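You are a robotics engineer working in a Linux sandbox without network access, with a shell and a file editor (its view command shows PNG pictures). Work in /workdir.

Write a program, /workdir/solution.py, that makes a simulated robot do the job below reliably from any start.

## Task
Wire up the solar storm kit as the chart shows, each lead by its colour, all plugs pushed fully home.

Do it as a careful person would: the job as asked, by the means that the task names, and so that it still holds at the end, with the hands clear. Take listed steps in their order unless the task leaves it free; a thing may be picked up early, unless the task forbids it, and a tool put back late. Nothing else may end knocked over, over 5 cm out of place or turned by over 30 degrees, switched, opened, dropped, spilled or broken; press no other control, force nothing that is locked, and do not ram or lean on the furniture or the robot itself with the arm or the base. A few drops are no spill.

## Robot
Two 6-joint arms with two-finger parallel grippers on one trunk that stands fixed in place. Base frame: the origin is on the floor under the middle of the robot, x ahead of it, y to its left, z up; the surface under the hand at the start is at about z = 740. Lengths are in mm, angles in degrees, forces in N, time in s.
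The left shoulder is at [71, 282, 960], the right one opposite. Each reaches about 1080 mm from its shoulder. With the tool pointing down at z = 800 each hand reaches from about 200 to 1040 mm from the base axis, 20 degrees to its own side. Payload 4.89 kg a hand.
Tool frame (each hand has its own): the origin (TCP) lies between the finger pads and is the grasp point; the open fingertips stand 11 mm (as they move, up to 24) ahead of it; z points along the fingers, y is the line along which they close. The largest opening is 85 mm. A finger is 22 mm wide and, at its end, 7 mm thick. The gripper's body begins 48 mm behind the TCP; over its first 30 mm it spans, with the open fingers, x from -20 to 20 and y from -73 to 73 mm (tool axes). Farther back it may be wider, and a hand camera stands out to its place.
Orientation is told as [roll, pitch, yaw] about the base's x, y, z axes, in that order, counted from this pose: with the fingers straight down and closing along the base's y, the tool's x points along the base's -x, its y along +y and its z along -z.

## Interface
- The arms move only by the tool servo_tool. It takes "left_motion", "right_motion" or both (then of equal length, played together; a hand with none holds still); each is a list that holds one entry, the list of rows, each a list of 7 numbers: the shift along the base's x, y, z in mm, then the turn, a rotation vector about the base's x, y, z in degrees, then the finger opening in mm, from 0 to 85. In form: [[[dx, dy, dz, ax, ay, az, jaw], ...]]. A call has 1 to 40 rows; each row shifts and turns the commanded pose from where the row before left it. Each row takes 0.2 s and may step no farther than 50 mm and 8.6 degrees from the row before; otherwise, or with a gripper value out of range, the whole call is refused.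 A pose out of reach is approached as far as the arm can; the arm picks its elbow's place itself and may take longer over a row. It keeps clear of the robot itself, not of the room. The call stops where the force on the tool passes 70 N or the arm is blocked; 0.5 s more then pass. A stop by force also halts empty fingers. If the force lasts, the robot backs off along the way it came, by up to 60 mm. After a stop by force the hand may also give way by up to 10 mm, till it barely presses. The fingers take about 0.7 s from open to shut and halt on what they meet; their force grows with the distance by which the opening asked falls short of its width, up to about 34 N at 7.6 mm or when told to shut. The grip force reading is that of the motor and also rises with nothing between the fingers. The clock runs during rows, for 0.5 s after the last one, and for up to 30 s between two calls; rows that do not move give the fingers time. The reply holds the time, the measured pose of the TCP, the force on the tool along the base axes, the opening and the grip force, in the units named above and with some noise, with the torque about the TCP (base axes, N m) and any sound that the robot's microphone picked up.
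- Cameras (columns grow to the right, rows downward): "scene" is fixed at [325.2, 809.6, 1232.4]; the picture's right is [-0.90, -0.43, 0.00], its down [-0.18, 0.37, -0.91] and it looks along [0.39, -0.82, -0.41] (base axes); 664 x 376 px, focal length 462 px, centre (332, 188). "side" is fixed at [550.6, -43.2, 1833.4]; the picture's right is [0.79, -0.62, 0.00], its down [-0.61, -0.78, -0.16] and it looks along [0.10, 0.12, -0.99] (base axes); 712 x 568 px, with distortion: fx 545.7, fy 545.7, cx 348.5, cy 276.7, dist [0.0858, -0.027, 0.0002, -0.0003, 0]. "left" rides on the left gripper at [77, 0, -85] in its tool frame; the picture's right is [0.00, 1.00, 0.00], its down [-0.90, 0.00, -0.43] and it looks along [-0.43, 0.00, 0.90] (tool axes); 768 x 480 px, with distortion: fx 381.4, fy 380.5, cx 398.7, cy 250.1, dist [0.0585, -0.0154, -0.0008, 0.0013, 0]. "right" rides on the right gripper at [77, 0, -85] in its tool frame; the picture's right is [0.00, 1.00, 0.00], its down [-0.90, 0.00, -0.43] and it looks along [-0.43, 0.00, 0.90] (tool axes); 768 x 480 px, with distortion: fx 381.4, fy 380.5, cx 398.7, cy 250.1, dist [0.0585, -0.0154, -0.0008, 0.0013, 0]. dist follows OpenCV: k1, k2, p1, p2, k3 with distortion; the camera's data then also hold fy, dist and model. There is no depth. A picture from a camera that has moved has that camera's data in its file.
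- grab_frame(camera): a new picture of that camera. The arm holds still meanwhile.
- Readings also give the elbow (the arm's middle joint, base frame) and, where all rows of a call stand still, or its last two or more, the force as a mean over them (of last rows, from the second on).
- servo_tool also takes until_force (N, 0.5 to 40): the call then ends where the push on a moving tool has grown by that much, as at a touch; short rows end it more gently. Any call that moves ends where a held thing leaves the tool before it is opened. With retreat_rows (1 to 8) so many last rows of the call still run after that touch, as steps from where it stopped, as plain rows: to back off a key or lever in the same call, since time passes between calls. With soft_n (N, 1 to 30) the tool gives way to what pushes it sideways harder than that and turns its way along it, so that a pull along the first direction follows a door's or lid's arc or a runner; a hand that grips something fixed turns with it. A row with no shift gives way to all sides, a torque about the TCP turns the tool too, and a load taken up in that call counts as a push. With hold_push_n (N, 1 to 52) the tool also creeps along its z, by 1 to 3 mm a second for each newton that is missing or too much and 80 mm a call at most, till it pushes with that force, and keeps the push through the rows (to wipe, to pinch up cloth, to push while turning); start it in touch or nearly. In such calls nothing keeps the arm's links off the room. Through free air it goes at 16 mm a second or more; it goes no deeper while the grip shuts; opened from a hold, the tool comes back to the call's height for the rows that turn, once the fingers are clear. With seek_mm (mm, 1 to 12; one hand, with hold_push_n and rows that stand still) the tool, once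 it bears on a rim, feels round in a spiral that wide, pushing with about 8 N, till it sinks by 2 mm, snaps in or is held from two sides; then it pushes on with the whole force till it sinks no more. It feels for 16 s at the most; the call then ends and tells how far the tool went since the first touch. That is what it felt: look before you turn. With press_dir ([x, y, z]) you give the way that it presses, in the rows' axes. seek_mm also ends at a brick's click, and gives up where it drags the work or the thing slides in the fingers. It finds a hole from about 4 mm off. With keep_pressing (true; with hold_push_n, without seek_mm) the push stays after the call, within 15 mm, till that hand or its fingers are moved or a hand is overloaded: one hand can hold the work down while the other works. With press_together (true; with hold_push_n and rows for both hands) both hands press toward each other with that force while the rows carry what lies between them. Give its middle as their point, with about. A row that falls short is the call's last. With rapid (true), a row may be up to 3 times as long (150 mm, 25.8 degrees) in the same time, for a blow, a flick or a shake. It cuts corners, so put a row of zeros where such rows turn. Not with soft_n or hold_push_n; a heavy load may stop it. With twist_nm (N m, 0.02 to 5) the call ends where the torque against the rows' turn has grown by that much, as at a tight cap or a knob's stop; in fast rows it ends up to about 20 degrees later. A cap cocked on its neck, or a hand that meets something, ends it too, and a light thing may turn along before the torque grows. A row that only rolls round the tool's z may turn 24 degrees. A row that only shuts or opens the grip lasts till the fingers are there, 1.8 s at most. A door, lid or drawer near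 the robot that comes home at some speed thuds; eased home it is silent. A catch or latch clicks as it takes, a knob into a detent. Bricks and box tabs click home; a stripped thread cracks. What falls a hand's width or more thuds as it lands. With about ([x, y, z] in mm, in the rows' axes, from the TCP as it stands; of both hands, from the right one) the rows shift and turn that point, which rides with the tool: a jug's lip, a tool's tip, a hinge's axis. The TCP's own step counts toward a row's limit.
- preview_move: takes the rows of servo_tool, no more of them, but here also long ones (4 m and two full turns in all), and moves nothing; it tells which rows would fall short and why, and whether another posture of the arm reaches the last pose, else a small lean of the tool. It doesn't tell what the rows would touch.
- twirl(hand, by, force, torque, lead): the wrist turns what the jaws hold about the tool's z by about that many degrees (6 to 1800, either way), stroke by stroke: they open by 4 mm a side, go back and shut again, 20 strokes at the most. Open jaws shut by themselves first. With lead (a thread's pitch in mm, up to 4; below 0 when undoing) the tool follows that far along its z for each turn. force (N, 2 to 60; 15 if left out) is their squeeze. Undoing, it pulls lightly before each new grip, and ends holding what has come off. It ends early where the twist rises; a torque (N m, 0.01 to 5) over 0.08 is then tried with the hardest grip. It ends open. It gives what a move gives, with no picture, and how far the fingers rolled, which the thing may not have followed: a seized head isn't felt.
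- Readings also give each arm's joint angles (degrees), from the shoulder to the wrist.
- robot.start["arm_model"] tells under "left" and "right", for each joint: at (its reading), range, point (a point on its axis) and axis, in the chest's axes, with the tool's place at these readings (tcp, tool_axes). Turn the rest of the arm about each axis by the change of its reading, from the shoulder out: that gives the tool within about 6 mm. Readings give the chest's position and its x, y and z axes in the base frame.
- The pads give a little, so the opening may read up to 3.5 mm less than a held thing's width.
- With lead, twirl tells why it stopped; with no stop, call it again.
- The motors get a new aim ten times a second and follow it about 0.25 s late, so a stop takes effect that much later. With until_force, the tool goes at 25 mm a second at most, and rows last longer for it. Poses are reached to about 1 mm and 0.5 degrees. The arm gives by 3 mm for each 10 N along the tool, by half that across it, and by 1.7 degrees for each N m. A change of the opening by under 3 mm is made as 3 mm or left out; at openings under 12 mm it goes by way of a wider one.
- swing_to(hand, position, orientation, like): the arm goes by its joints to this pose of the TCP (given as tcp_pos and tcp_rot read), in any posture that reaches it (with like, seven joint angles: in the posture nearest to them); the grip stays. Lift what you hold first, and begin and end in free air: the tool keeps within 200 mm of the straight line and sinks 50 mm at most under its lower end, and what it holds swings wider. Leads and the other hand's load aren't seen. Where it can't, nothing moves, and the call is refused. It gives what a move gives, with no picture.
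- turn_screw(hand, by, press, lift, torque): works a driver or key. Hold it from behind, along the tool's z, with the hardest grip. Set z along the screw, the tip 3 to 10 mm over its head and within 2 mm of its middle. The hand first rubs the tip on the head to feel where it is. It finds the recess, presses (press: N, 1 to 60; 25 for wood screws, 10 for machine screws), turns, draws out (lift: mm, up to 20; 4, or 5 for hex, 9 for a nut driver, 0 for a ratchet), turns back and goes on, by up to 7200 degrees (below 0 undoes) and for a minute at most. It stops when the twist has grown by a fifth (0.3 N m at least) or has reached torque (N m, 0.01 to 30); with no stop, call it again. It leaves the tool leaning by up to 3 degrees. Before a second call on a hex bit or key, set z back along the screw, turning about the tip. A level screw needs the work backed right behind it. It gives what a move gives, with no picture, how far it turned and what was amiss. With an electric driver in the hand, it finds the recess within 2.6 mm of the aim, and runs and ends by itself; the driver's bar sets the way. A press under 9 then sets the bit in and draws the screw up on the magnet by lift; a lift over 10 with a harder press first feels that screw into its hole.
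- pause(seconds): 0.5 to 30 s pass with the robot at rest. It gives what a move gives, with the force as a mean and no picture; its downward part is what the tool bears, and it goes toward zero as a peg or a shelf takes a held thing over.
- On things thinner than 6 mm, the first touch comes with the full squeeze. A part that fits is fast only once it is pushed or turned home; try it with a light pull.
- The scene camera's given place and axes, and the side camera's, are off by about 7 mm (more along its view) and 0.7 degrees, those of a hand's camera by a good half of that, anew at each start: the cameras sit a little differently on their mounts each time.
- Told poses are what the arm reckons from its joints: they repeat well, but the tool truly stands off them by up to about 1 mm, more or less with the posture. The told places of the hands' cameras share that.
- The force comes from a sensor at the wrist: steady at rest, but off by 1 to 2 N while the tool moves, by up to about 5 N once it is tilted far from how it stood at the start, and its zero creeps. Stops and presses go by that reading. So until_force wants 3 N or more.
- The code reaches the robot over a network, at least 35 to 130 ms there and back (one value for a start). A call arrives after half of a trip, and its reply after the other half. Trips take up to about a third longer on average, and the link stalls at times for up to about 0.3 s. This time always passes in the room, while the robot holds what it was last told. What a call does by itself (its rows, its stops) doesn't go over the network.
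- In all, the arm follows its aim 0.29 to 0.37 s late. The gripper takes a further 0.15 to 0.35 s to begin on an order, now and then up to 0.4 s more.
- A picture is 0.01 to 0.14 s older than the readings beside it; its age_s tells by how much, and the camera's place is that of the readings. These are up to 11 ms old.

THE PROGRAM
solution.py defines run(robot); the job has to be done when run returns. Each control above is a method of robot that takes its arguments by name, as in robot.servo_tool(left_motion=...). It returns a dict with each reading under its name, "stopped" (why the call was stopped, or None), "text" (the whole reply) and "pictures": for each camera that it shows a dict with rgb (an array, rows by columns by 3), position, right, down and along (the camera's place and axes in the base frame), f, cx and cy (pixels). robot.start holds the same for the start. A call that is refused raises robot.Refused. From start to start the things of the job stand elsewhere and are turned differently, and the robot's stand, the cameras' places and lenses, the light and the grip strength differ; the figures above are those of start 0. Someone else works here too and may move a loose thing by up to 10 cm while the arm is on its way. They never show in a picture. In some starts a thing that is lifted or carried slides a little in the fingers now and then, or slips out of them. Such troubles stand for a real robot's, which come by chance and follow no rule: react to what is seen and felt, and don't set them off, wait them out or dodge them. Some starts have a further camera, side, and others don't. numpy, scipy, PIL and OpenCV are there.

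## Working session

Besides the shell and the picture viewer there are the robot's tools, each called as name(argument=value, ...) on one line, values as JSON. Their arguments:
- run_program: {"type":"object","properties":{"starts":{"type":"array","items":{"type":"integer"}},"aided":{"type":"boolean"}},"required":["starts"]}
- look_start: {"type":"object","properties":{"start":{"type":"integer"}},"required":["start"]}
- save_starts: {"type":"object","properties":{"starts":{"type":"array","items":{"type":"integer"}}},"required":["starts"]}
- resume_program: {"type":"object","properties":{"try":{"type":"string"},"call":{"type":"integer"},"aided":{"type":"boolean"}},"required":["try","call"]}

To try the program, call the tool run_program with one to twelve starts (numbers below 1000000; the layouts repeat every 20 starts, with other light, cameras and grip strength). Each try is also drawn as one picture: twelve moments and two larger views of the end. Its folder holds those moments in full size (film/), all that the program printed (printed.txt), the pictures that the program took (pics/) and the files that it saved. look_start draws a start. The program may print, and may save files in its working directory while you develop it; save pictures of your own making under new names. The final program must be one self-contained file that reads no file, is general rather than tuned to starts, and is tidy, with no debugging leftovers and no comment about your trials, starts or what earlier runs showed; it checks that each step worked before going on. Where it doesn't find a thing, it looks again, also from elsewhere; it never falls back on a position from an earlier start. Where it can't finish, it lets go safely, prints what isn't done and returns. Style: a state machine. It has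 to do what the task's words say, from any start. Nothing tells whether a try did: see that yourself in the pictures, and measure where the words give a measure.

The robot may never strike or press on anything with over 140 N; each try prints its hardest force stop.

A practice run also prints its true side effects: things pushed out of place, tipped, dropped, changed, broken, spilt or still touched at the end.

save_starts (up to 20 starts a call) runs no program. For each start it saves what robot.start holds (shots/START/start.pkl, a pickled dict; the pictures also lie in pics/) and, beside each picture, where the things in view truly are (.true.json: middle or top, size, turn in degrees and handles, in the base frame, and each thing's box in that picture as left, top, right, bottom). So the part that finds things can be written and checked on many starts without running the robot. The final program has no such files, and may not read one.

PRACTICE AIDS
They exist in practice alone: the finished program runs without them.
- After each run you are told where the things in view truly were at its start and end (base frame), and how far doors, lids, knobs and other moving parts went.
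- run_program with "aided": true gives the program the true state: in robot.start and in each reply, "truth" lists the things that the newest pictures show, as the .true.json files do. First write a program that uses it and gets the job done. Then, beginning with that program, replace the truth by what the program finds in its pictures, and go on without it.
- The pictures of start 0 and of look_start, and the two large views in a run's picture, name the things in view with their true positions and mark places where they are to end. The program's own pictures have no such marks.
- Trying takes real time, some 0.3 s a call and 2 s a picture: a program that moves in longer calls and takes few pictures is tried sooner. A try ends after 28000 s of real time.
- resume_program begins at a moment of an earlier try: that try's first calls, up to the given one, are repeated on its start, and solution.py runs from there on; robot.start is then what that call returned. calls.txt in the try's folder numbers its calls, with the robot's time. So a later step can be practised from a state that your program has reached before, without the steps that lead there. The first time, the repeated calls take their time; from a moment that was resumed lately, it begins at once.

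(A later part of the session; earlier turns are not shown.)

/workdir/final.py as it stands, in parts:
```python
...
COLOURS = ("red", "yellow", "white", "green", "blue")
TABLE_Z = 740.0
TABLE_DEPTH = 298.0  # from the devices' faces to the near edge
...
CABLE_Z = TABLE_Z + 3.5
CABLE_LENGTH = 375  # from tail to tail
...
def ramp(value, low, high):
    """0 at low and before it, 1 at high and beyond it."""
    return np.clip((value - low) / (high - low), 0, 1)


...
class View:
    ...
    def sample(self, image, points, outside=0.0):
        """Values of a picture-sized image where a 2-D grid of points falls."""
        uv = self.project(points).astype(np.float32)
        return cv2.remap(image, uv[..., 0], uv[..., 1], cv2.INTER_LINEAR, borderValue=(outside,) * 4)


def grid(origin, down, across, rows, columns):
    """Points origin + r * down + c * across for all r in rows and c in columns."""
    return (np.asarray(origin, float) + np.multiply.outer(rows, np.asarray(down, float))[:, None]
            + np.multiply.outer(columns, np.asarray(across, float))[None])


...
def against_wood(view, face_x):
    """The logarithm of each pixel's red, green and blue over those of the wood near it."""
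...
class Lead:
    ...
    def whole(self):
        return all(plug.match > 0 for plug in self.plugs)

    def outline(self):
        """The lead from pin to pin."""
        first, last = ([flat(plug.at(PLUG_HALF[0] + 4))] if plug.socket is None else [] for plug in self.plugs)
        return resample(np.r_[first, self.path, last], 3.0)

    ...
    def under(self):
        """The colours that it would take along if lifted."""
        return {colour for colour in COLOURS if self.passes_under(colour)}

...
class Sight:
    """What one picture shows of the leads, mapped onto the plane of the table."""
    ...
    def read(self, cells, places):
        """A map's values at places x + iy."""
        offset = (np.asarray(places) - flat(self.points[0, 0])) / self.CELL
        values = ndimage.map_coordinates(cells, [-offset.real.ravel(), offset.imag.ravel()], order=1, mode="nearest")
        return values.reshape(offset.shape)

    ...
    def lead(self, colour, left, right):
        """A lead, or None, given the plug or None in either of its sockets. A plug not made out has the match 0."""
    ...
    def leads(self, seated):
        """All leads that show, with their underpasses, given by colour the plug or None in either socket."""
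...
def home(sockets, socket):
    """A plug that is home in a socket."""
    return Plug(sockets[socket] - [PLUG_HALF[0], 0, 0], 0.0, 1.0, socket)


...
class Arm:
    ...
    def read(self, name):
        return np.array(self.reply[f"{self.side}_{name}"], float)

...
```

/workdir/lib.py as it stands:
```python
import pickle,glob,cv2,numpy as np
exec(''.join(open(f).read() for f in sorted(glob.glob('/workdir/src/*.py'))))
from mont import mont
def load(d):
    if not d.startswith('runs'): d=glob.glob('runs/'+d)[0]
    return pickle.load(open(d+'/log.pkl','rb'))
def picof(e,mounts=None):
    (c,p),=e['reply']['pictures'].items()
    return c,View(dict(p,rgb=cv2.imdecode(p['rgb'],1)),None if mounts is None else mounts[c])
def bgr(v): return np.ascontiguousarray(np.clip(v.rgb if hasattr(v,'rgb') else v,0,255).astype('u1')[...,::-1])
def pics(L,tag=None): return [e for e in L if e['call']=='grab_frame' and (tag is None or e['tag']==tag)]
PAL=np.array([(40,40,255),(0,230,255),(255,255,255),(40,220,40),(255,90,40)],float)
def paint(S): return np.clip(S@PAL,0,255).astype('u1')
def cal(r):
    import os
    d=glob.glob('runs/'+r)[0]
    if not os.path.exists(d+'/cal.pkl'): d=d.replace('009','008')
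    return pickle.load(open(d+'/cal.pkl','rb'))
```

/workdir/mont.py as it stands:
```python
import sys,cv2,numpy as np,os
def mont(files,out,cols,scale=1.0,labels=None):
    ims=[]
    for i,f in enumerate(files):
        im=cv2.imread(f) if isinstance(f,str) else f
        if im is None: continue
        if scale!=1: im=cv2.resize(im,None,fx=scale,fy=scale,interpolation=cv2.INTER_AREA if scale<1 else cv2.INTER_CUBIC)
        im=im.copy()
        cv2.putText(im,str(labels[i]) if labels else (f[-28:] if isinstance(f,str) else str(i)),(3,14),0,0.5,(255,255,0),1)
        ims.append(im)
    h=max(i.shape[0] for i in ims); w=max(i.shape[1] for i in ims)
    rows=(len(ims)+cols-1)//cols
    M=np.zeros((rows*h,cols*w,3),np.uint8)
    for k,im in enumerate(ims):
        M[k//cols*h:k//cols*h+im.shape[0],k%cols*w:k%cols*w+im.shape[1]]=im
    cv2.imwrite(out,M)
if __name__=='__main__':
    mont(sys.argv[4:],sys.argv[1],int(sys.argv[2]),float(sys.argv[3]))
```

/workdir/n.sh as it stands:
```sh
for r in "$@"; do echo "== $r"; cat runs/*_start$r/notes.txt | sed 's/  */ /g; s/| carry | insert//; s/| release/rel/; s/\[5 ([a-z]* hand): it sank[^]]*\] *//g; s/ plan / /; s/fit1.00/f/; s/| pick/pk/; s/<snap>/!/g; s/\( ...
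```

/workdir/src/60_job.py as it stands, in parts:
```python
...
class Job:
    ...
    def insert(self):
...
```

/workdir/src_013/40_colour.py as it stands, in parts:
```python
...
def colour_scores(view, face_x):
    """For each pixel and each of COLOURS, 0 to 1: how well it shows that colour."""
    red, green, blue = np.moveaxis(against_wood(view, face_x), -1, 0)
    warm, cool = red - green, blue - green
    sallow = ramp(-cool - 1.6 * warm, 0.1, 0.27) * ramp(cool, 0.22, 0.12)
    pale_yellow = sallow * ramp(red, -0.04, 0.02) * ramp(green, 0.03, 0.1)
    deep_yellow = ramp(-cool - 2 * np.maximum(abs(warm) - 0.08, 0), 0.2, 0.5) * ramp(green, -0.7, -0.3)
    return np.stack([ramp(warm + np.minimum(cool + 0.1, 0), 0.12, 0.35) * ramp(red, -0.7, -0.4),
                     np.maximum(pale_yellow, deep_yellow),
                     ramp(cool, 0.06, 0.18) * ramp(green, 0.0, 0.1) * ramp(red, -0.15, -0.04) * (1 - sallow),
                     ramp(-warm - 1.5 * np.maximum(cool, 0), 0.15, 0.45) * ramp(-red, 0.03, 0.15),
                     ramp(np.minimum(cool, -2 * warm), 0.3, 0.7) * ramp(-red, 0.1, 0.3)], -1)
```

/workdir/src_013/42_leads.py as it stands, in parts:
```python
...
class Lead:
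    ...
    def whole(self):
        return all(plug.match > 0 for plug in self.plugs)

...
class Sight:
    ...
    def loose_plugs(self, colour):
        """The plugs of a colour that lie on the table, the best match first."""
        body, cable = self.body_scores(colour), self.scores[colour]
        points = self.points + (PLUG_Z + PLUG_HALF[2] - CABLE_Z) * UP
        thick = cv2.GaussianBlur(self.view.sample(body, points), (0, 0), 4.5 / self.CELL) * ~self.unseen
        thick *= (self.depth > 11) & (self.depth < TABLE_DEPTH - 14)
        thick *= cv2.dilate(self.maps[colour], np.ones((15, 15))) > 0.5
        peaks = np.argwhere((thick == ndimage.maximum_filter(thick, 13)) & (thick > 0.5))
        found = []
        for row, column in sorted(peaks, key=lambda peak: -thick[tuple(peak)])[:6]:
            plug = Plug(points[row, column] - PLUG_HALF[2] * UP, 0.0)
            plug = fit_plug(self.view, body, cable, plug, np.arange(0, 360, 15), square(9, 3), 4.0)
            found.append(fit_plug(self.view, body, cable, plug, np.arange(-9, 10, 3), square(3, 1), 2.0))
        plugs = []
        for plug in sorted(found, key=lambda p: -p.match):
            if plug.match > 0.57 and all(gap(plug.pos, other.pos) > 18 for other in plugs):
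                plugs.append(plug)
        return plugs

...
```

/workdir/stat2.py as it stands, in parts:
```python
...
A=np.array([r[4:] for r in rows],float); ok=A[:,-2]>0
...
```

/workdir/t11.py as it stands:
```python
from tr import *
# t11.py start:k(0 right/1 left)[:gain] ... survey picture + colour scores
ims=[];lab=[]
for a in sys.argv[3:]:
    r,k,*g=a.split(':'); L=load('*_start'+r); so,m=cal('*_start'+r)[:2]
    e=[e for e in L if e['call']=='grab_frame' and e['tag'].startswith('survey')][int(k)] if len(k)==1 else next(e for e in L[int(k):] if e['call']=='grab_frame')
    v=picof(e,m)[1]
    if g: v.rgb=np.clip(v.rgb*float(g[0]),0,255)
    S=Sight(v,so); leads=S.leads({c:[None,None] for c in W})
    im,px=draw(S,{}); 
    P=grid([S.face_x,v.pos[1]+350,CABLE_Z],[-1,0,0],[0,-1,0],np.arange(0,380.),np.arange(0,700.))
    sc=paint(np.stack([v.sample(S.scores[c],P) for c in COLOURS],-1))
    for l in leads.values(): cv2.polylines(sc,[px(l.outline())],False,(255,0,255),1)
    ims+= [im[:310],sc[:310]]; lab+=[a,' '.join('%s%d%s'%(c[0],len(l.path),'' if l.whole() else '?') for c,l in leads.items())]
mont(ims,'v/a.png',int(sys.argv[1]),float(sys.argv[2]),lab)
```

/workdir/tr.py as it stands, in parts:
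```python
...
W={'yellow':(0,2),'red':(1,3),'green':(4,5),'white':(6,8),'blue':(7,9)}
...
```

View /workdir/v/a.png

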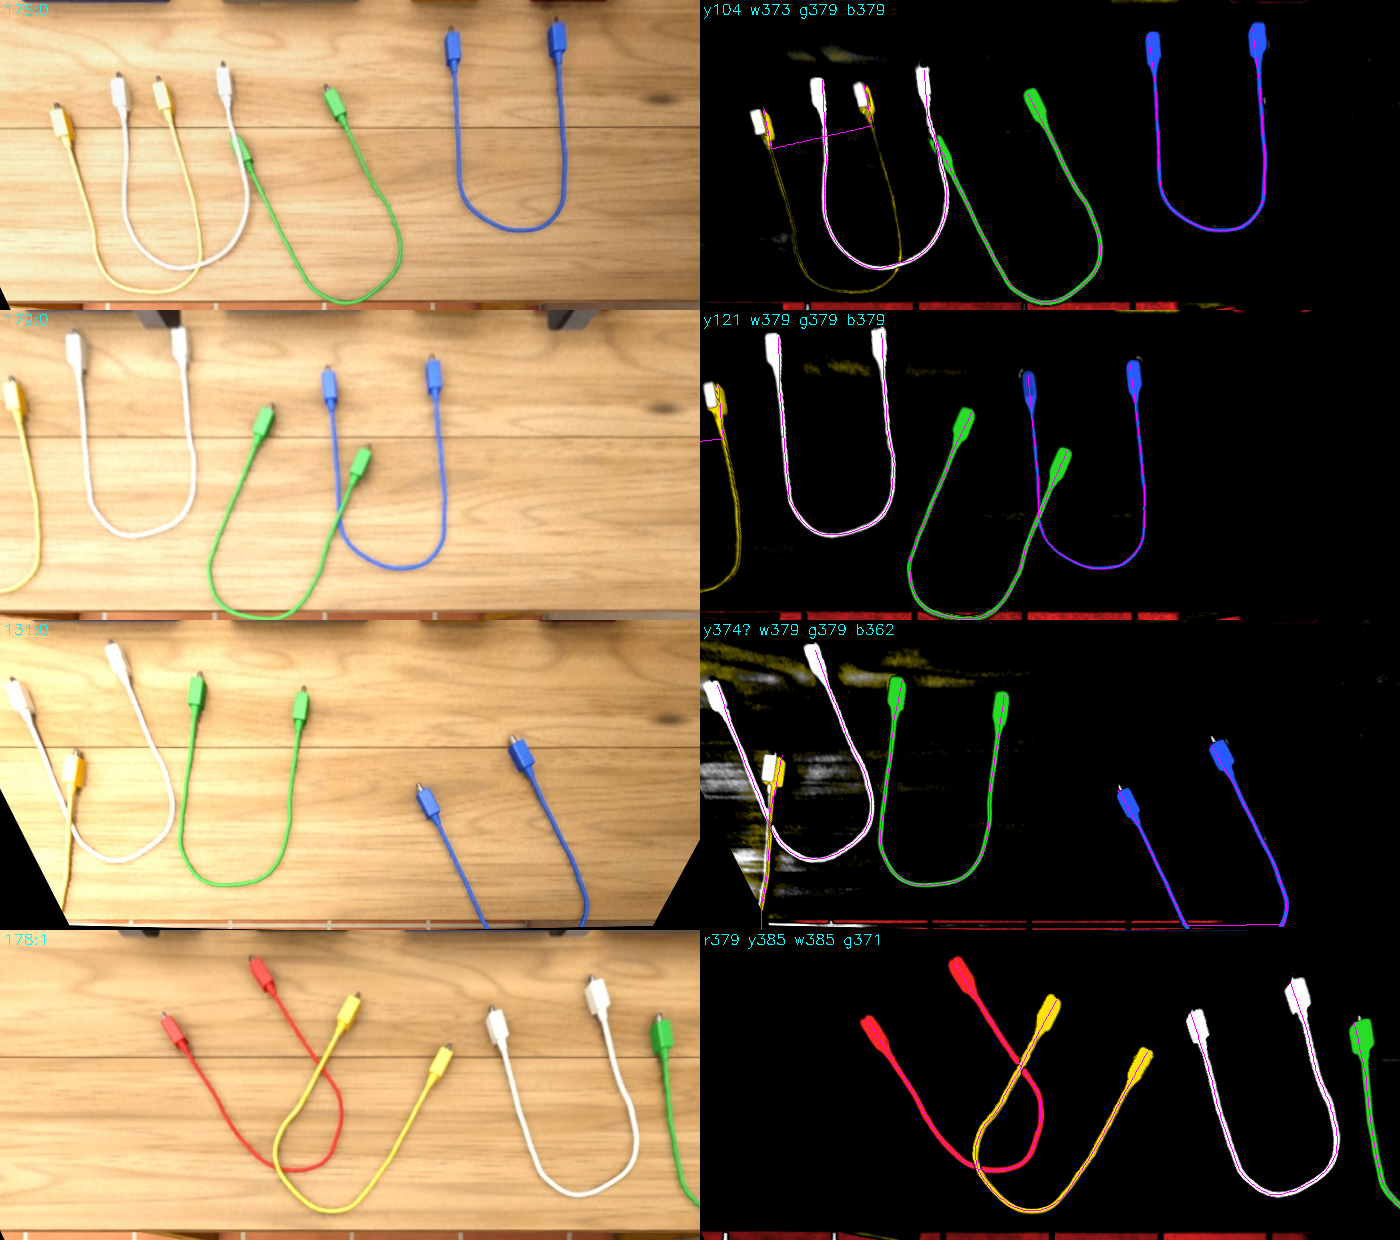

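```bash
cd /workdir && nproc && cat > t12.py <<'EOF'
from tr import *
import os
from multiprocessing import Pool
cv2.setNumThreads(1)
def one(d):
    L=load(d); so,m=pickle.load(open(d+'/cal.pkl','rb'))[:2]; out={}
    for k,e in enumerate([e for e in L if e['call']=='grab_frame' and e['tag'].startswith('survey')]):
        for level in (0,235,260):
            v=picof(e,m)[1]
            P=grid([so[:,0].mean(),v.pos[1],TABLE_Z],[-1,0,0],[0,1,0],np.arange(40,280.,4),np.arange(-250,250.,4))
            med=np.median(v.sample(v.rgb,P)[...,0])
            if level:
                if level<med+5: continue
                v.rgb=np.clip(v.rgb*level/med,0,255).astype('f4')
            S=Sight(v,so); ls=S.leads({c:[None,None] for c in W})
            out[d[-3:],k,level]={c:(l.outline(),len(l.path),l.whole(),abs(l.outline().imag.mean()-v.pos[1]),l.under()) for c,l in ls.items()}
    return out
if __name__=='__main__':
    R={}
    for o in Pool(os.cpu_count()).map(one,[d for d in sorted(glob.glob('runs/01[0-3]_*')) if os.path.exists(d+'/cal.pkl')]): R.update(o)
    if not os.path.exists('base12.pkl'): pickle.dump(R,open('base12.pkl','wb'))
    B=pickle.load(open('base12.pkl','rb')); bad={0:[],235:[],260:[]}; tot=Counter(); new=[]
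    for (s,k,lv),ls in R.items():
        for c in COLOURS:
            b=B[s,k,0].get(c); l=ls.get(c); good=lambda b:b and b[2] and 340<b[1]<410 and b[3]<270
            if not good(b):
                if lv==0 and good(l): new.append('%s:%d%s'%(s,k,c[0]))
                continue
            tot[lv]+=1
            if not l or not l[2] or abs(b[0][:,None]-l[0]).min(1).max()>8: bad[lv].append('%s:%d%s'%(s,k,c[0]))
    for lv in bad: print(lv,tot[lv],len(bad[lv]),*bad[lv])
    print('new',*new)
EOF
time python t12.py
```

```text
2
0 198 0
235 178 1 122:1r
260 198 2 121:1y 131:0w
new
real	0m53.697s
user	1m44.456s
sys	0m1.458s
```

```bash
cd /workdir && python - <<'EOF'
from tr import *
for r,k,pts in (('176',0,[(88,215),(95,250),(170,135),(195,215),(150,290),(62,122),(125,200),(225,150),(300,120),(150,50)]),('179',0,[(25,150),(35,200),(38,240),(14,85),(82,120),(130,60)]),('131',0,[(71,200),(74,150),(60,155),(120,150),(40,110),(60,250)])):
    L=load('*_start'+r); so,m=cal('*_start'+r)[:2]
    e=[e for e in L if e['call']=='grab_frame' and e['tag'].startswith('survey')][k]; v=picof(e,m)[1]; fx=so[:,0].mean()
    P=grid([fx,v.pos[1]+350,CABLE_Z],[-1,0,0],[0,-1,0],np.arange(0,380.),np.arange(0,700.))
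    im=v.sample(v.rgb,P); aw=v.sample(against_wood(v,fx).astype('f4'),P)
    for x,y in pts:
        w=aw[y-4:y+5,x-4:x+5,1]; j,i=np.unravel_index(w.argmax(),w.shape); j+=y-4; i+=x-4
        print(r,(x,y),im[j,i].astype(int),aw[j,i].round(2))
EOF
```

```text
176 (88, 215) [254 251 204] [0.04 0.15 0.2 ]
176 (95, 250) [255 254 209] [0.04 0.14 0.19]
176 (170, 135) [255 248 197] [0.08 0.2  0.24]
176 (195, 215) [254 251 196] [0.04 0.14 0.16]
176 (150, 290) [255 252 201] [0.03 0.15 0.17]
176 (62, 122) [250 251 233] [0.05 0.21 0.43]
176 (125, 200) [254 252 246] [0.04 0.15 0.35]
176 (225, 150) [247 205 154] [0.04 0.01 0.  ]
176 (300, 120) [248 215 165] [0.06 0.11 0.16]
176 (150, 50) [249 240 200] [0.04 0.15 0.24]
179 (25, 150) [255 254 196] [0.02 0.14 0.14]
179 (35, 200) [255 254 192] [0.01 0.13 0.12]
179 (38, 240) [255 255 202] [0.01 0.12 0.14]
179 (14, 85) [254 254 228] [0.04 0.19 0.37]
179 (82, 120) [255 255 253] [0.03 0.17 0.42]
179 (130, 60) [255 251 201] [0.03 0.16 0.21]
131 (71, 200) [254 254 219] [0.08 0.21 0.4 ]
131 (74, 150) [254 254 254] [0.05 0.19 0.54]
131 (60, 155) [255 255 231] [0.07 0.21 0.43]
131 (120, 150) [255 255 207] [0.02 0.13 0.27]
131 (40, 110) [244 240 234] [-0.03  0.07  0.39]
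131 (60, 250) [255 255 204] [0.06 0.2  0.33]
```

```bash
cd /workdir && python - <<'EOF'
p='src/40_colour.py'; s=open(p).read()
s=s.replace("""    deep_yellow = ramp(""","""    glaring_yellow = ramp(view.rgb[..., 1], 236, 248) * ramp(green, 0.05, 0.1) * ramp(cool, 0.11, 0.06)
    deep_yellow = ramp(""")
s=s.replace("np.maximum(pale_yellow, deep_yellow),","np.maximum.reduce([pale_yellow, glaring_yellow, deep_yellow]),")
open(p,'w').write(s)
EOF
python t11.py 2 1 176:0 179:0 131:0 141:1:1.1; python t12.py
```

```text
0 198 0
235 178 1 122:1r
260 198 8 121:1y 122:1y 127:1y 131:0w 131:1y 142:0y 142:1y 152:0y
new 176:0y
```

View /workdir/v/a.png

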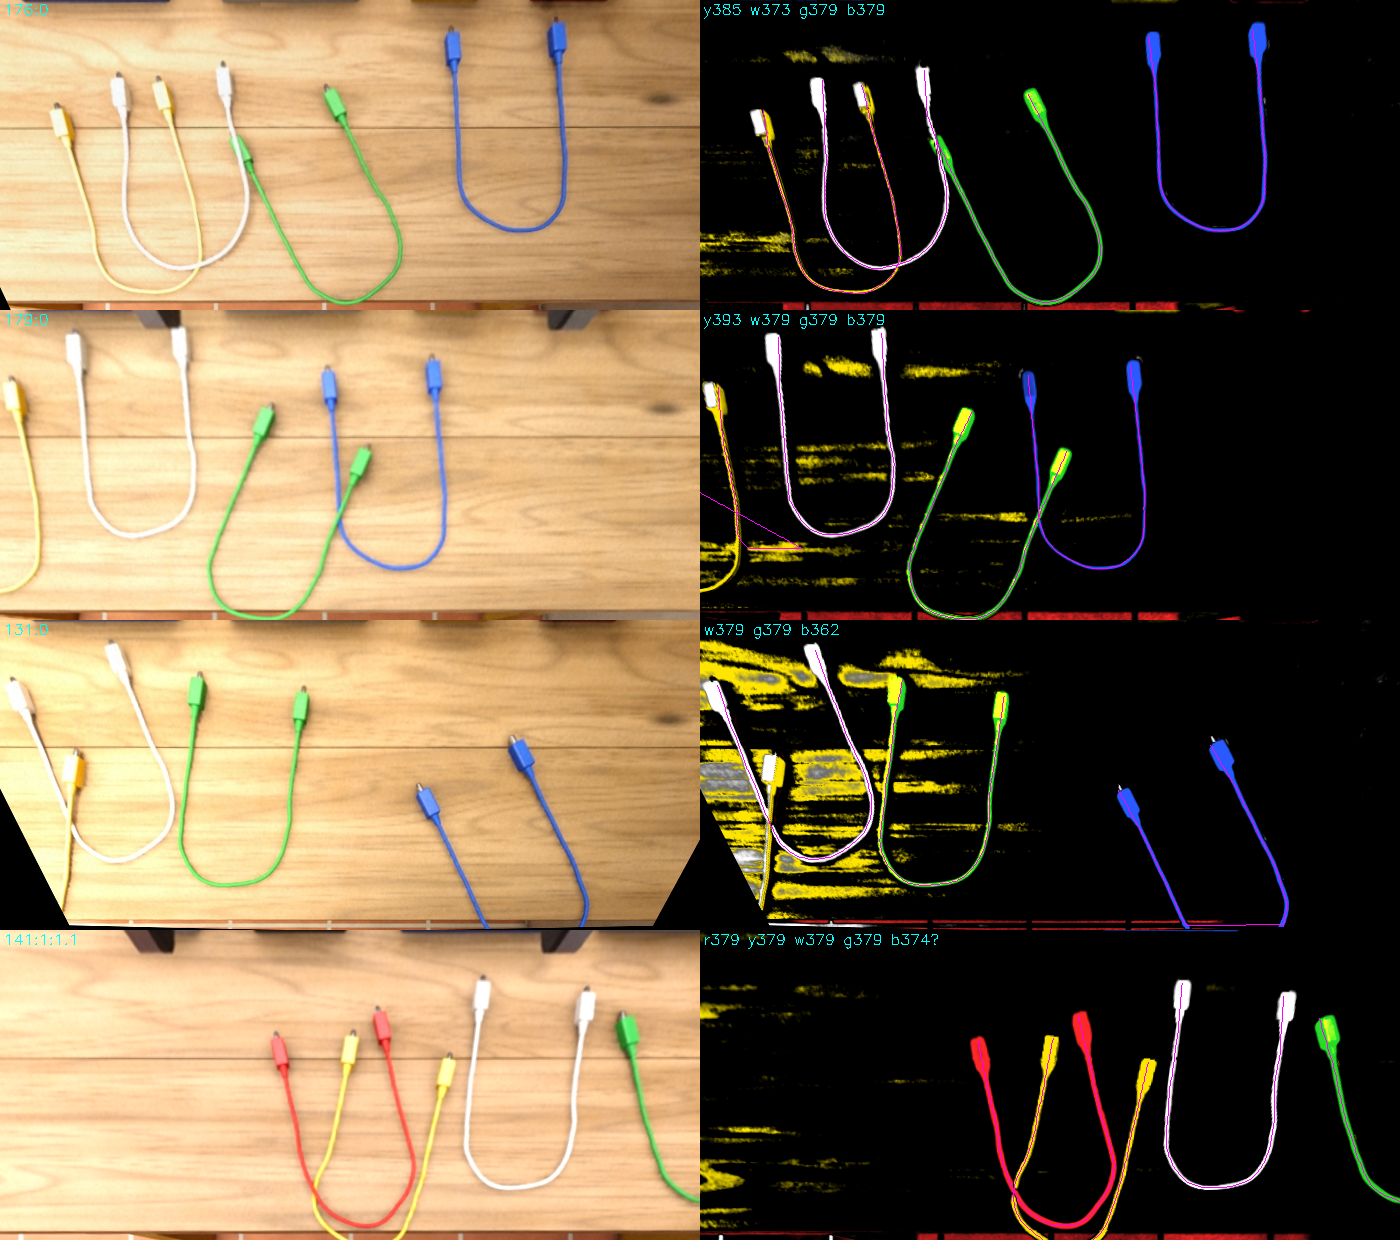

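```bash
cd /workdir && python - <<'EOF'
p='src/40_colour.py'; s=open(p).read()
s=s.replace("""    glaring_yellow = ramp(view.rgb[..., 1], 236, 248) * ramp(green, 0.05, 0.1) * ramp(cool, 0.11, 0.06)
""","""    ridge = green - ndimage.grey_opening(green, (1, 13))  # what stands out across the wood's grain
    glaring_yellow = ramp(view.rgb[..., :2].min(-1), 236, 248) * ramp(np.minimum(green, ridge), 0.05, 0.1) * ramp(cool, 0.11, 0.06)
""")
open(p,'w').write(s)
EOF
python t11.py 2 1 176:0 179:0 131:0 141:1:1.1; python t12.py
```

```text
0 198 0
235 178 1 122:1r
260 198 3 121:1y 131:0w 131:1y
new
```

View /workdir/v/a.png

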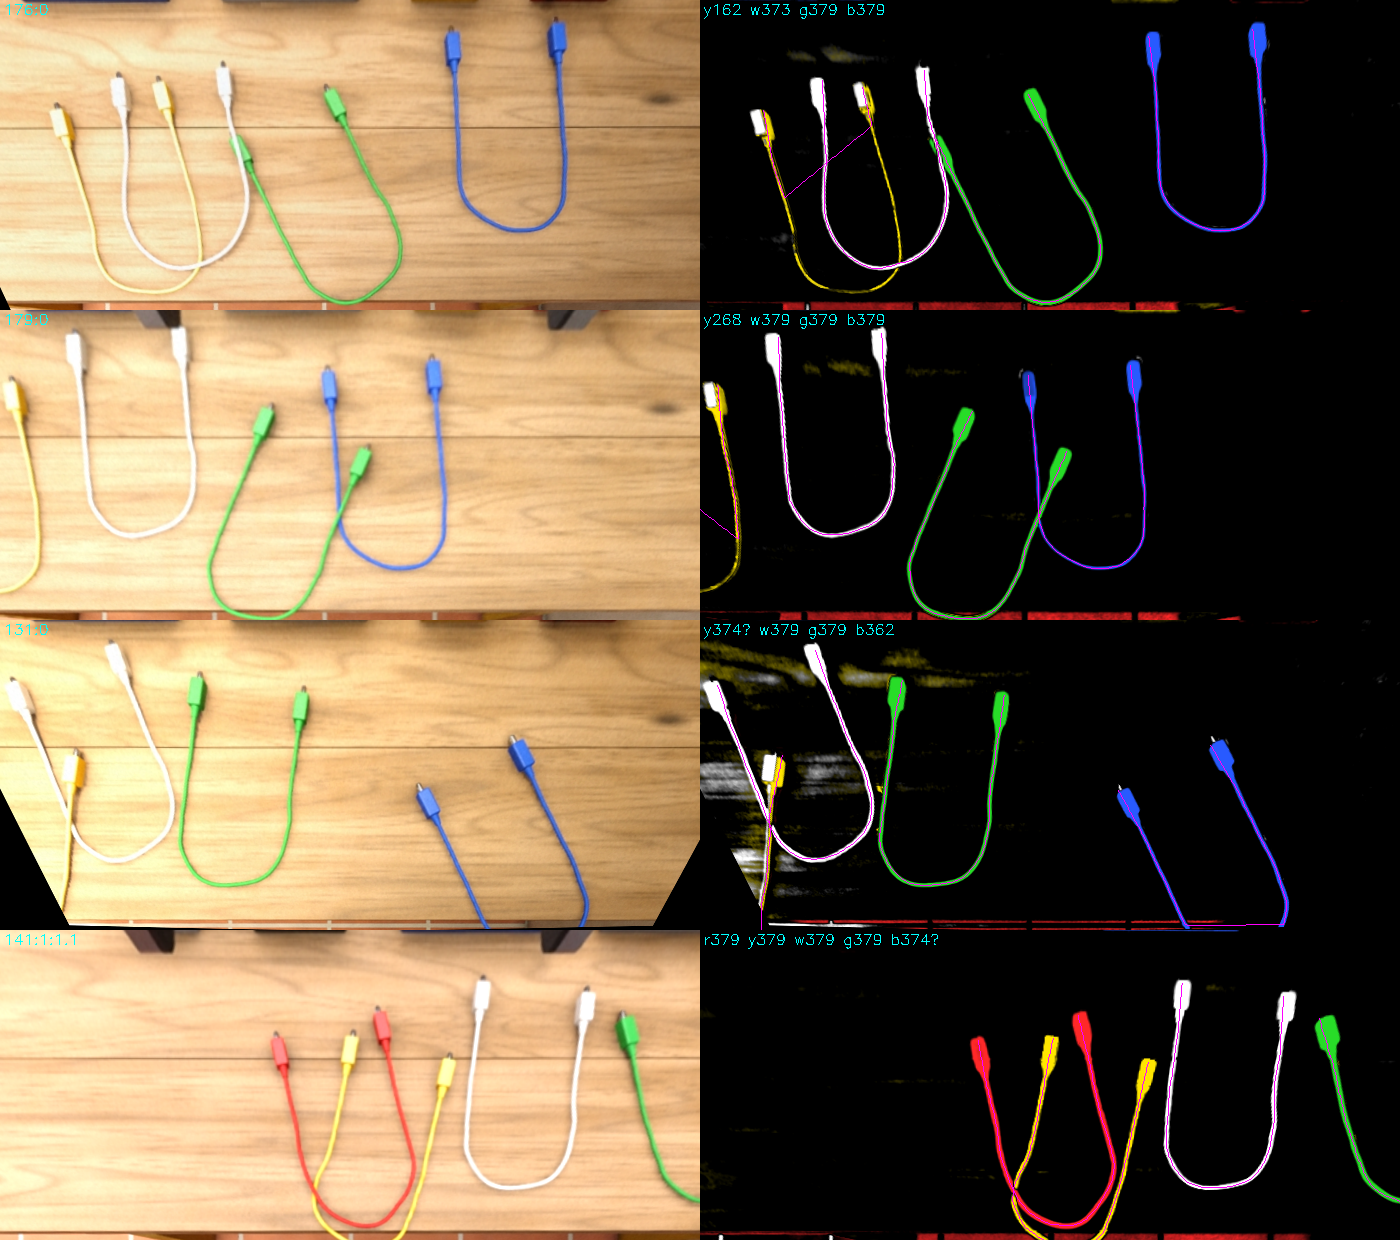

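```bash
cd /workdir && python - <<'EOF'
p='src/40_colour.py'; s=open(p).read()
a=s.index("    ridge = green"); b=s.index("    deep_yellow =")
s=s[:a]+"""    ridge = np.minimum(green, green - ndimage.grey_opening(green, (1, 13)))  # stands out across the wood's grain
    glaring = ramp(view.rgb[..., :2].min(-1), 236, 248) * ramp(ridge, 0.05, 0.1)
    glaring_yellow = ndimage.maximum_filter(glaring, 3) * ramp(ndimage.maximum_filter(cool, 3), 0.13, 0.08)
"""+s[b:]
open(p,'w').write(s)
EOF
python t11.py 2 0.8 176:0 179:0 131:0 178:1:1.08; python t12.py
```

```text
0 198 1 131:1y
235 178 2 122:1r 131:1y
260 198 3 121:1y 131:0w 131:1y
new 176:0y
```

View /workdir/v/a.png

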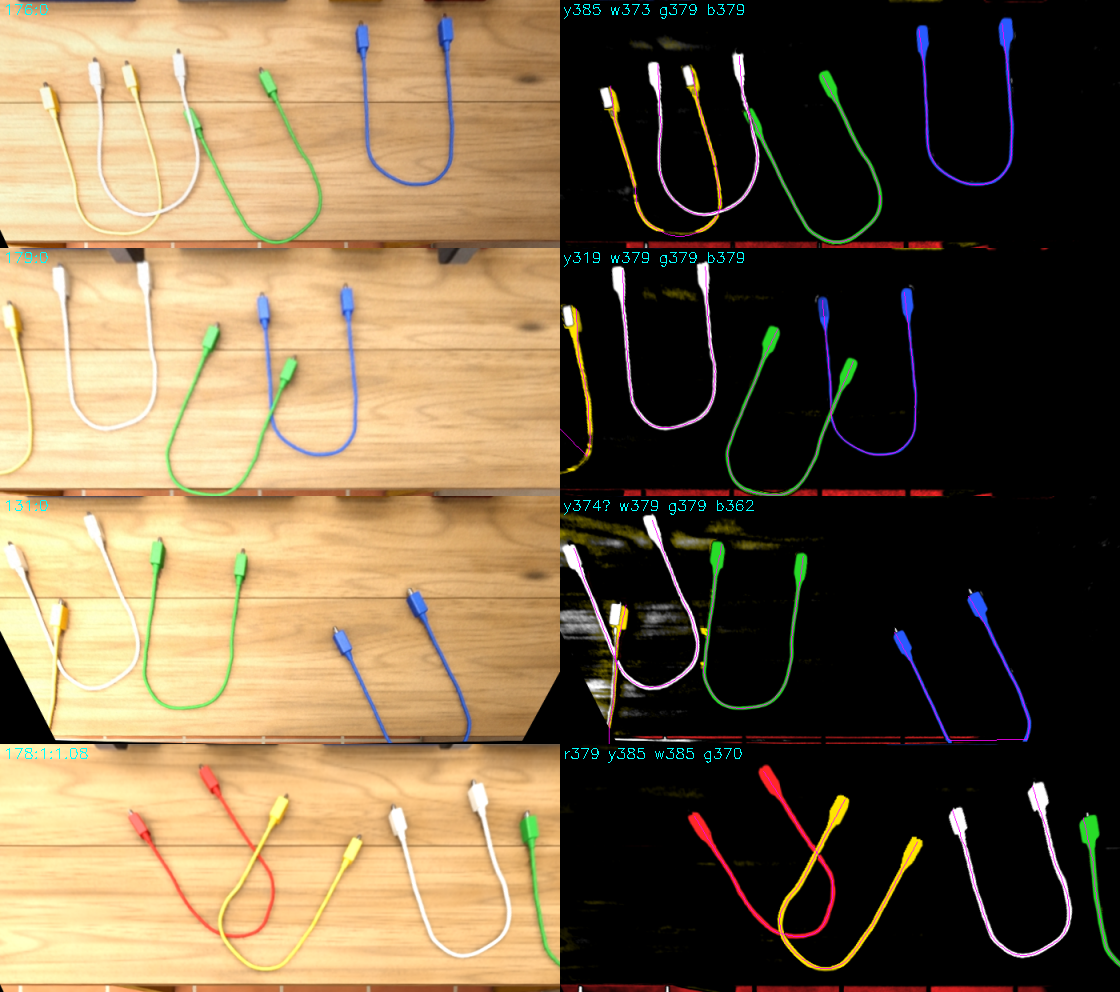

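```bash
cd /workdir && python t11.py 2 0.9 131:1 121:1:1.35 && cat > t13.py <<'EOF'
from tr import *
import os
from multiprocessing import Pool
cv2.setNumThreads(1)
def one(d):
    L=load(d); so,m=pickle.load(open(d+'/cal.pkl','rb'))[:2]; out=[]
    for p in pickle.load(open(d+'/plans.pkl','rb')):
        n=max(k for k in range(p['n']+1) if L[k]['call']=='grab_frame'); c=p['colour']
        S=Sight(picof(L[n],m)[1],so); l=S.lead(c,*[home(so,k) if k in p['seated'] else None for k in W[c]])
        out.append((d[-3:],n,c[0],len(l.path) if l else 0,bool(l and l.whole()),len(p['seated']&set(W[c]))))
    return out
if __name__=='__main__':
    R=sum(Pool(2).map(one,[d for d in sorted(glob.glob('runs/%s_*'%sys.argv[1]))]),[])
    a=np.array([r[3] for r in R]); print(len(R),np.percentile(a,[0,2,5,25,50,75,95,100]))
    for r in R:
        if r[3]<330 or not r[4]: print(*r,end=' | ')
EOF
python t13.py '01[23]'
```

```text
283 [263.   320.64 346.6  379.   385.   409.   409.   572.  ]
141 119 w 288 True 0 | 143 170 g 322 True 0 | 149 133 w 320 True 0 | 152 186 r 321 True 0 | 166 137 w 328 True 0 | 166 166 w 313 True 0 | 172 131 w 306 True 0 | 172 171 r 323 True 0 | 175 170 y 374 False 0 | 176 188 g 263 True 0 | 178 130 g 315 True 0 | 179 157 y 327 True 0 | 
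```

View /workdir/v/a.png

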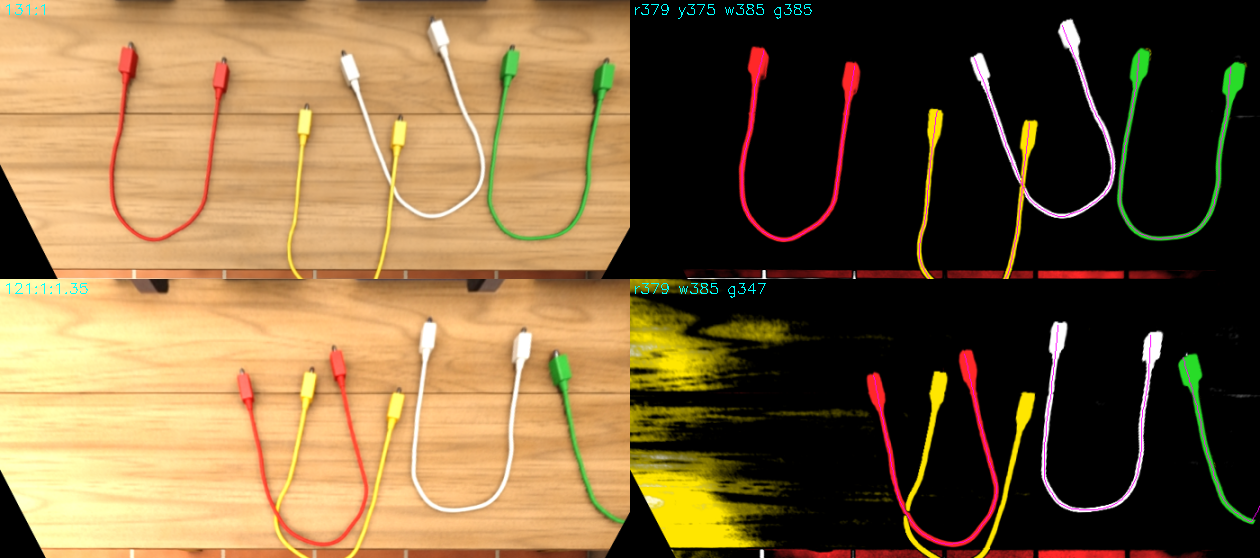

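```bash
cd /workdir && python - <<'EOF'
def sub(p,a,b):
    s=open(p).read(); assert s.count(a)==1,(p,a); open(p,'w').write(s.replace(a,b))
p='src/42_leads.py'
sub(p,"""        thick = cv2.GaussianBlur(self.view.sample(body, points), (0, 0), 4.5 / self.CELL) * ~self.unseen
        thick *= (self.depth > 11) & (self.depth < TABLE_DEPTH - 14)
""","""        thick, broad = (cv2.GaussianBlur(self.view.sample(body, points), (0, 0), size / self.CELL) for size in (4.5, 18))
        thick *= (self.depth > 11) & (self.depth < TABLE_DEPTH - 14) & ~self.unseen
""")
sub(p,"key=lambda peak: -thick[tuple(peak)])[:6]:","key=lambda peak: broad[tuple(peak)] - thick[tuple(peak)])[:7]:")
sub(p,"        return all(plug.match > 0 for plug in self.plugs)","        return all(plug.match > 0 for plug in self.plugs) and len(self.path) > 0.65 * CABLE_LENGTH")
EOF
python t12.py; python t13.py '01[23]'
python - <<'EOF'
import sys; sys.path.insert(0,'/workdir')
import os; os.chdir('/workdir')
from lib import *
# how well does a commanded correction take effect? look at tracking error over consecutive calls in a few starts
for r in ('142','166','170'):
    L=load('*_start'+r); cmd={s:np.array(L[0]['reply'][s+'_tcp_pos']) for s in ('left','right')}; out=[]
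    for n,e in enumerate(L[1:75],1):
        for s in cmd:
            if s+'_motion' in e['args']:
                cmd[s]=cmd[s]+np.array(e['args'][s+'_motion'][0])[:,:3].sum(0); m=np.array(e['reply'][s+'_tcp_pos'])
                if e['reply']['stopped'] or 'hold_push_n' in e['args']: cmd[s]=m; out.append('%d:reset'%n)
                elif n>26: out.append('%d%s%s%s'%(n,s[0],e['tag'][:2],(m-cmd[s]).round(1)))
    print(r,*out[:30])
EOF
```

```text
0 198 1 131:1y
235 178 2 122:1r 131:1y
260 198 3 121:1y 131:0w 131:1y
new 176:0y
283 [263.   320.64 346.6  379.   385.   409.   409.   572.  ]
141 119 w 288 True 0 | 143 170 g 322 True 0 | 149 133 w 320 True 0 | 152 186 r 321 True 0 | 166 137 w 328 True 0 | 166 166 w 313 True 0 | 172 131 w 306 True 0 | 172 171 r 323 True 0 | 175 170 y 374 False 0 | 176 188 g 263 True 0 | 178 130 g 315 True 0 | 179 157 y 327 True 0 | 142 28lpl[ 0.4 -0.7  0.2] 29rpl[-0.7  0.1  0.1] 31rpi[-0.3 -0.6 -0.6] 33rpi[-0.1  0.3 -0.1] 34rpi[-0.2  0.3 -0.2] 35rpi[-0.3  0.3 -0.2] 36rpi[-0.2  0.3  4.8] 37rca[-0.3  0.1 -0.8] 38:reset 39rre[ 0.3  1.1 -0.1] 40rre[ 0.3  1.  -0.7] 42rpl[-0.2  0.9 -0.6] 44rpi[-0.3  0.5 -0.2] 46rpi[-0.3  1.  -0.2] 47rpi[-0.3  0.8 -0.1] 48rpi[-0.3  0.8 -0.2] 49rpi[-0.2  0.9  4.7] 50rca[-0.4  1.1 -0.4] 51:reset 52:reset 53rre[-0.1  0.   0. ] 54rre[ 0.3  0.2 -0.6] 56rpl[ 0.1  0.8 -0.1] 58rpi[-0.1  0.7 -0.7] 60rpi[-0.1  0.3  0.2] 61rpi[ 0.5  0.9 -0.8] 62rpi[ 0.5  0.9 -0.9] 63rpi[0.5 0.9 4.1] 64rca[ 0.2  0.7 -0.5] 65:reset
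166 28lpl[-0.1 -1.6  0.4] 30lpi[ 0.2 -1.5  0.7] 32lpi[ 0.5 -1.7  0.4] 33lpi[ 0.4 -1.8  0.7] 34lpi[ 0.4 -1.8  0.8] 35lpi[ 0.4 -1.8  5.8] 36lca[ 0.2 -2.1 -0.2] 37:reset 38:reset 39lre[0. 0. 0.] 40lre[ 0.5  0.1 -0.3] 42lpl[ 0.7 -0.2 -0.5] 44lpi[1.2 0.5 0.3] 46lpi[0.7 0.2 0.1] 47lpi[1.1 0.4 0. ] 48lpi[1.1 0.4 0.1] 49lpi[1.1 0.4 5.1] 50lca[ 1.9  0.6 -0.3] 51:reset 52lre[ 0.2 -1.  -0.3] 53lre[ 0.5 -0.5  0. ] 55lpl[-0.1 -0.5  0.1] 57lsl[-0.3 -1.3 -0.3] 59lsl[ 0.1 -1.7 -0.2] 60lsl[ 0.2 -1.2 -0.3] 61lsl[ 0.2 -1.2 -0.2] 62lsl[ 0.  -0.9  0.2] 63lsl[ 0.1 -0.7  0.2] 64lsl[ 0.1 -0.7  0.3] 65lpl[ 0.2 -1.1 -0.2]
170 28lpl[ 0.4 -0.6  0.5] 29rpl[-0.  -0.1  0.6] 31rpi[ 0.1 -1.   0.1] 33rpi[ 0.4 -0.6  0.4] 34rpi[ 0.7 -0.3 -0.5] 35rpi[ 0.6 -0.2 -0.5] 36rpi[ 0.6 -0.2  4.5] 37rca[ 0.9 -0.4 -0.5] 38:reset 39rre[0.6 0.5 1.2] 40rre[0.6 0.9 1.6] 42rpl[0.7 1.  1. ] 44rsl[0.5 1.2 1.5] 46rsl[0.5 1.2 1. ] 47rsl[0.9 0.6 1.1] 48rsl[0.9 0.6 1.1] 49rsl[0.7 0.7 1.1] 50rsl[1.1 0.8 1.1] 51rsl[1.1 0.8 1.1] 52rpl[1.3 1.2 0.8] 54rpi[0.8 1.2 1. ] 56rpi[1.2 1.3 0.9] 57rpi[0.6 0.8 0.8] 58rpi[0.6 0.8 0.8] 59rpi[0.6 0.8 5.8] 60rca[0.4 1.2 0.4] 61:reset 62rre[1.1 2.  0.9] 63rre[0.4 1.7 1.7] 65rpl[0.6 1.5 0.9]
```

```bash
cd /workdir && cat >> stat2.py <<'EOF'
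print('before push:')
rel=A[:,6]-A[:,2]; ey=abs(A[:,5])
for lo,hi in ((-9,.5),(.5,.8),(.8,1.1),(1.1,1.5),(1.5,2.1),(2.1,9)):
    q=(rel>=lo)&(rel<hi); print(' z',lo,hi,q.sum(),(~ok[q]).sum(),'| centred',(q&(ey<1)).sum(),(~ok[q&(ey<1)]).sum(),'dz in push',(A[:,9]-A[:,6])[q&ok].mean().round(2) if (q&ok).any() else '')
for lo,hi in ((0,.5),(.5,1),(1,1.5),(1.5,9)):
    q=(ey>=lo)&(ey<hi); print(' y',lo,hi,q.sum(),(~ok[q]).sum())
EOF
python stat2.py | tail -11; W=200 sh n.sh 170 | sed -n 5,14p
```

```text
before push:
 z -9 0.5 14 2 | centred 10 1 dz in push 0.4
 z 0.5 0.8 28 4 | centred 19 2 dz in push 0.02
 z 0.8 1.1 55 7 | centred 34 3 dz in push -0.21
 z 1.1 1.5 60 5 | centred 40 0 dz in push -0.34
 z 1.5 2.1 35 4 | centred 21 3 dz in push -0.84
 z 2.1 9 10 6 | centred 6 4 dz in push -1.35
 y 0 0.5 65 7
 y 0.5 1 65 6
 y 1 1.5 38 8
 y 1.5 9 34 7
52 87s B {212,-285@75 in u:} 0.10 212,-285>#7 pk f/1 g13.2  ! push11.5 rel 7:0.2 
65 111s W {124,17@-4 134,-86@-7 u:} 0.28 134,-86>#6 pk f/2 g12.7  ! push9.6 rel 6:-1.5 
80 134s W {in 118,7@40 u:} 0.00 118,7>#8 pk f/2 low1.6 g13.2  push4.0 push4.3 push4.5 push6.1 push5.3 rel 8:none 
101 172s W {in 28,-305@-42 u:} 1.85 slide 169,-196>169,-61 | slide g2.7 
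111 191s W <pop> [8 (right hand): the force on the tool passed its limit ] <thud> {in 158,-178@-74 u:g} 10.70 slide 240,-64>128,69 
117 197s W inspect 9:-1.8 7:0.6 6:none 
121 202s R {151,342@16 122,242@16 u:} 0.26 122,242>#3 pk f/1 g12.7  ! push11.9 rel 3:-0.2 
135 226s R {146,285@75 in u:} 0.09 146,285>#1 pk f/2 low2.2 g13.2  push3.4 push3.4 ! push14.0 rel 1:-1.3 
152 258s Y {59,51@-19 95,-46@-18 u:r} 1.29 slide 226,93>266,324 | slide low-1.7 g3.5 low-1.5 
162 274s Y {154,199@-57 241,142@-55 u:} 0.12 154,199>#0 pk f/1 low-1.4 g12.7  ! push9.2 rel 0:-0.7 
```

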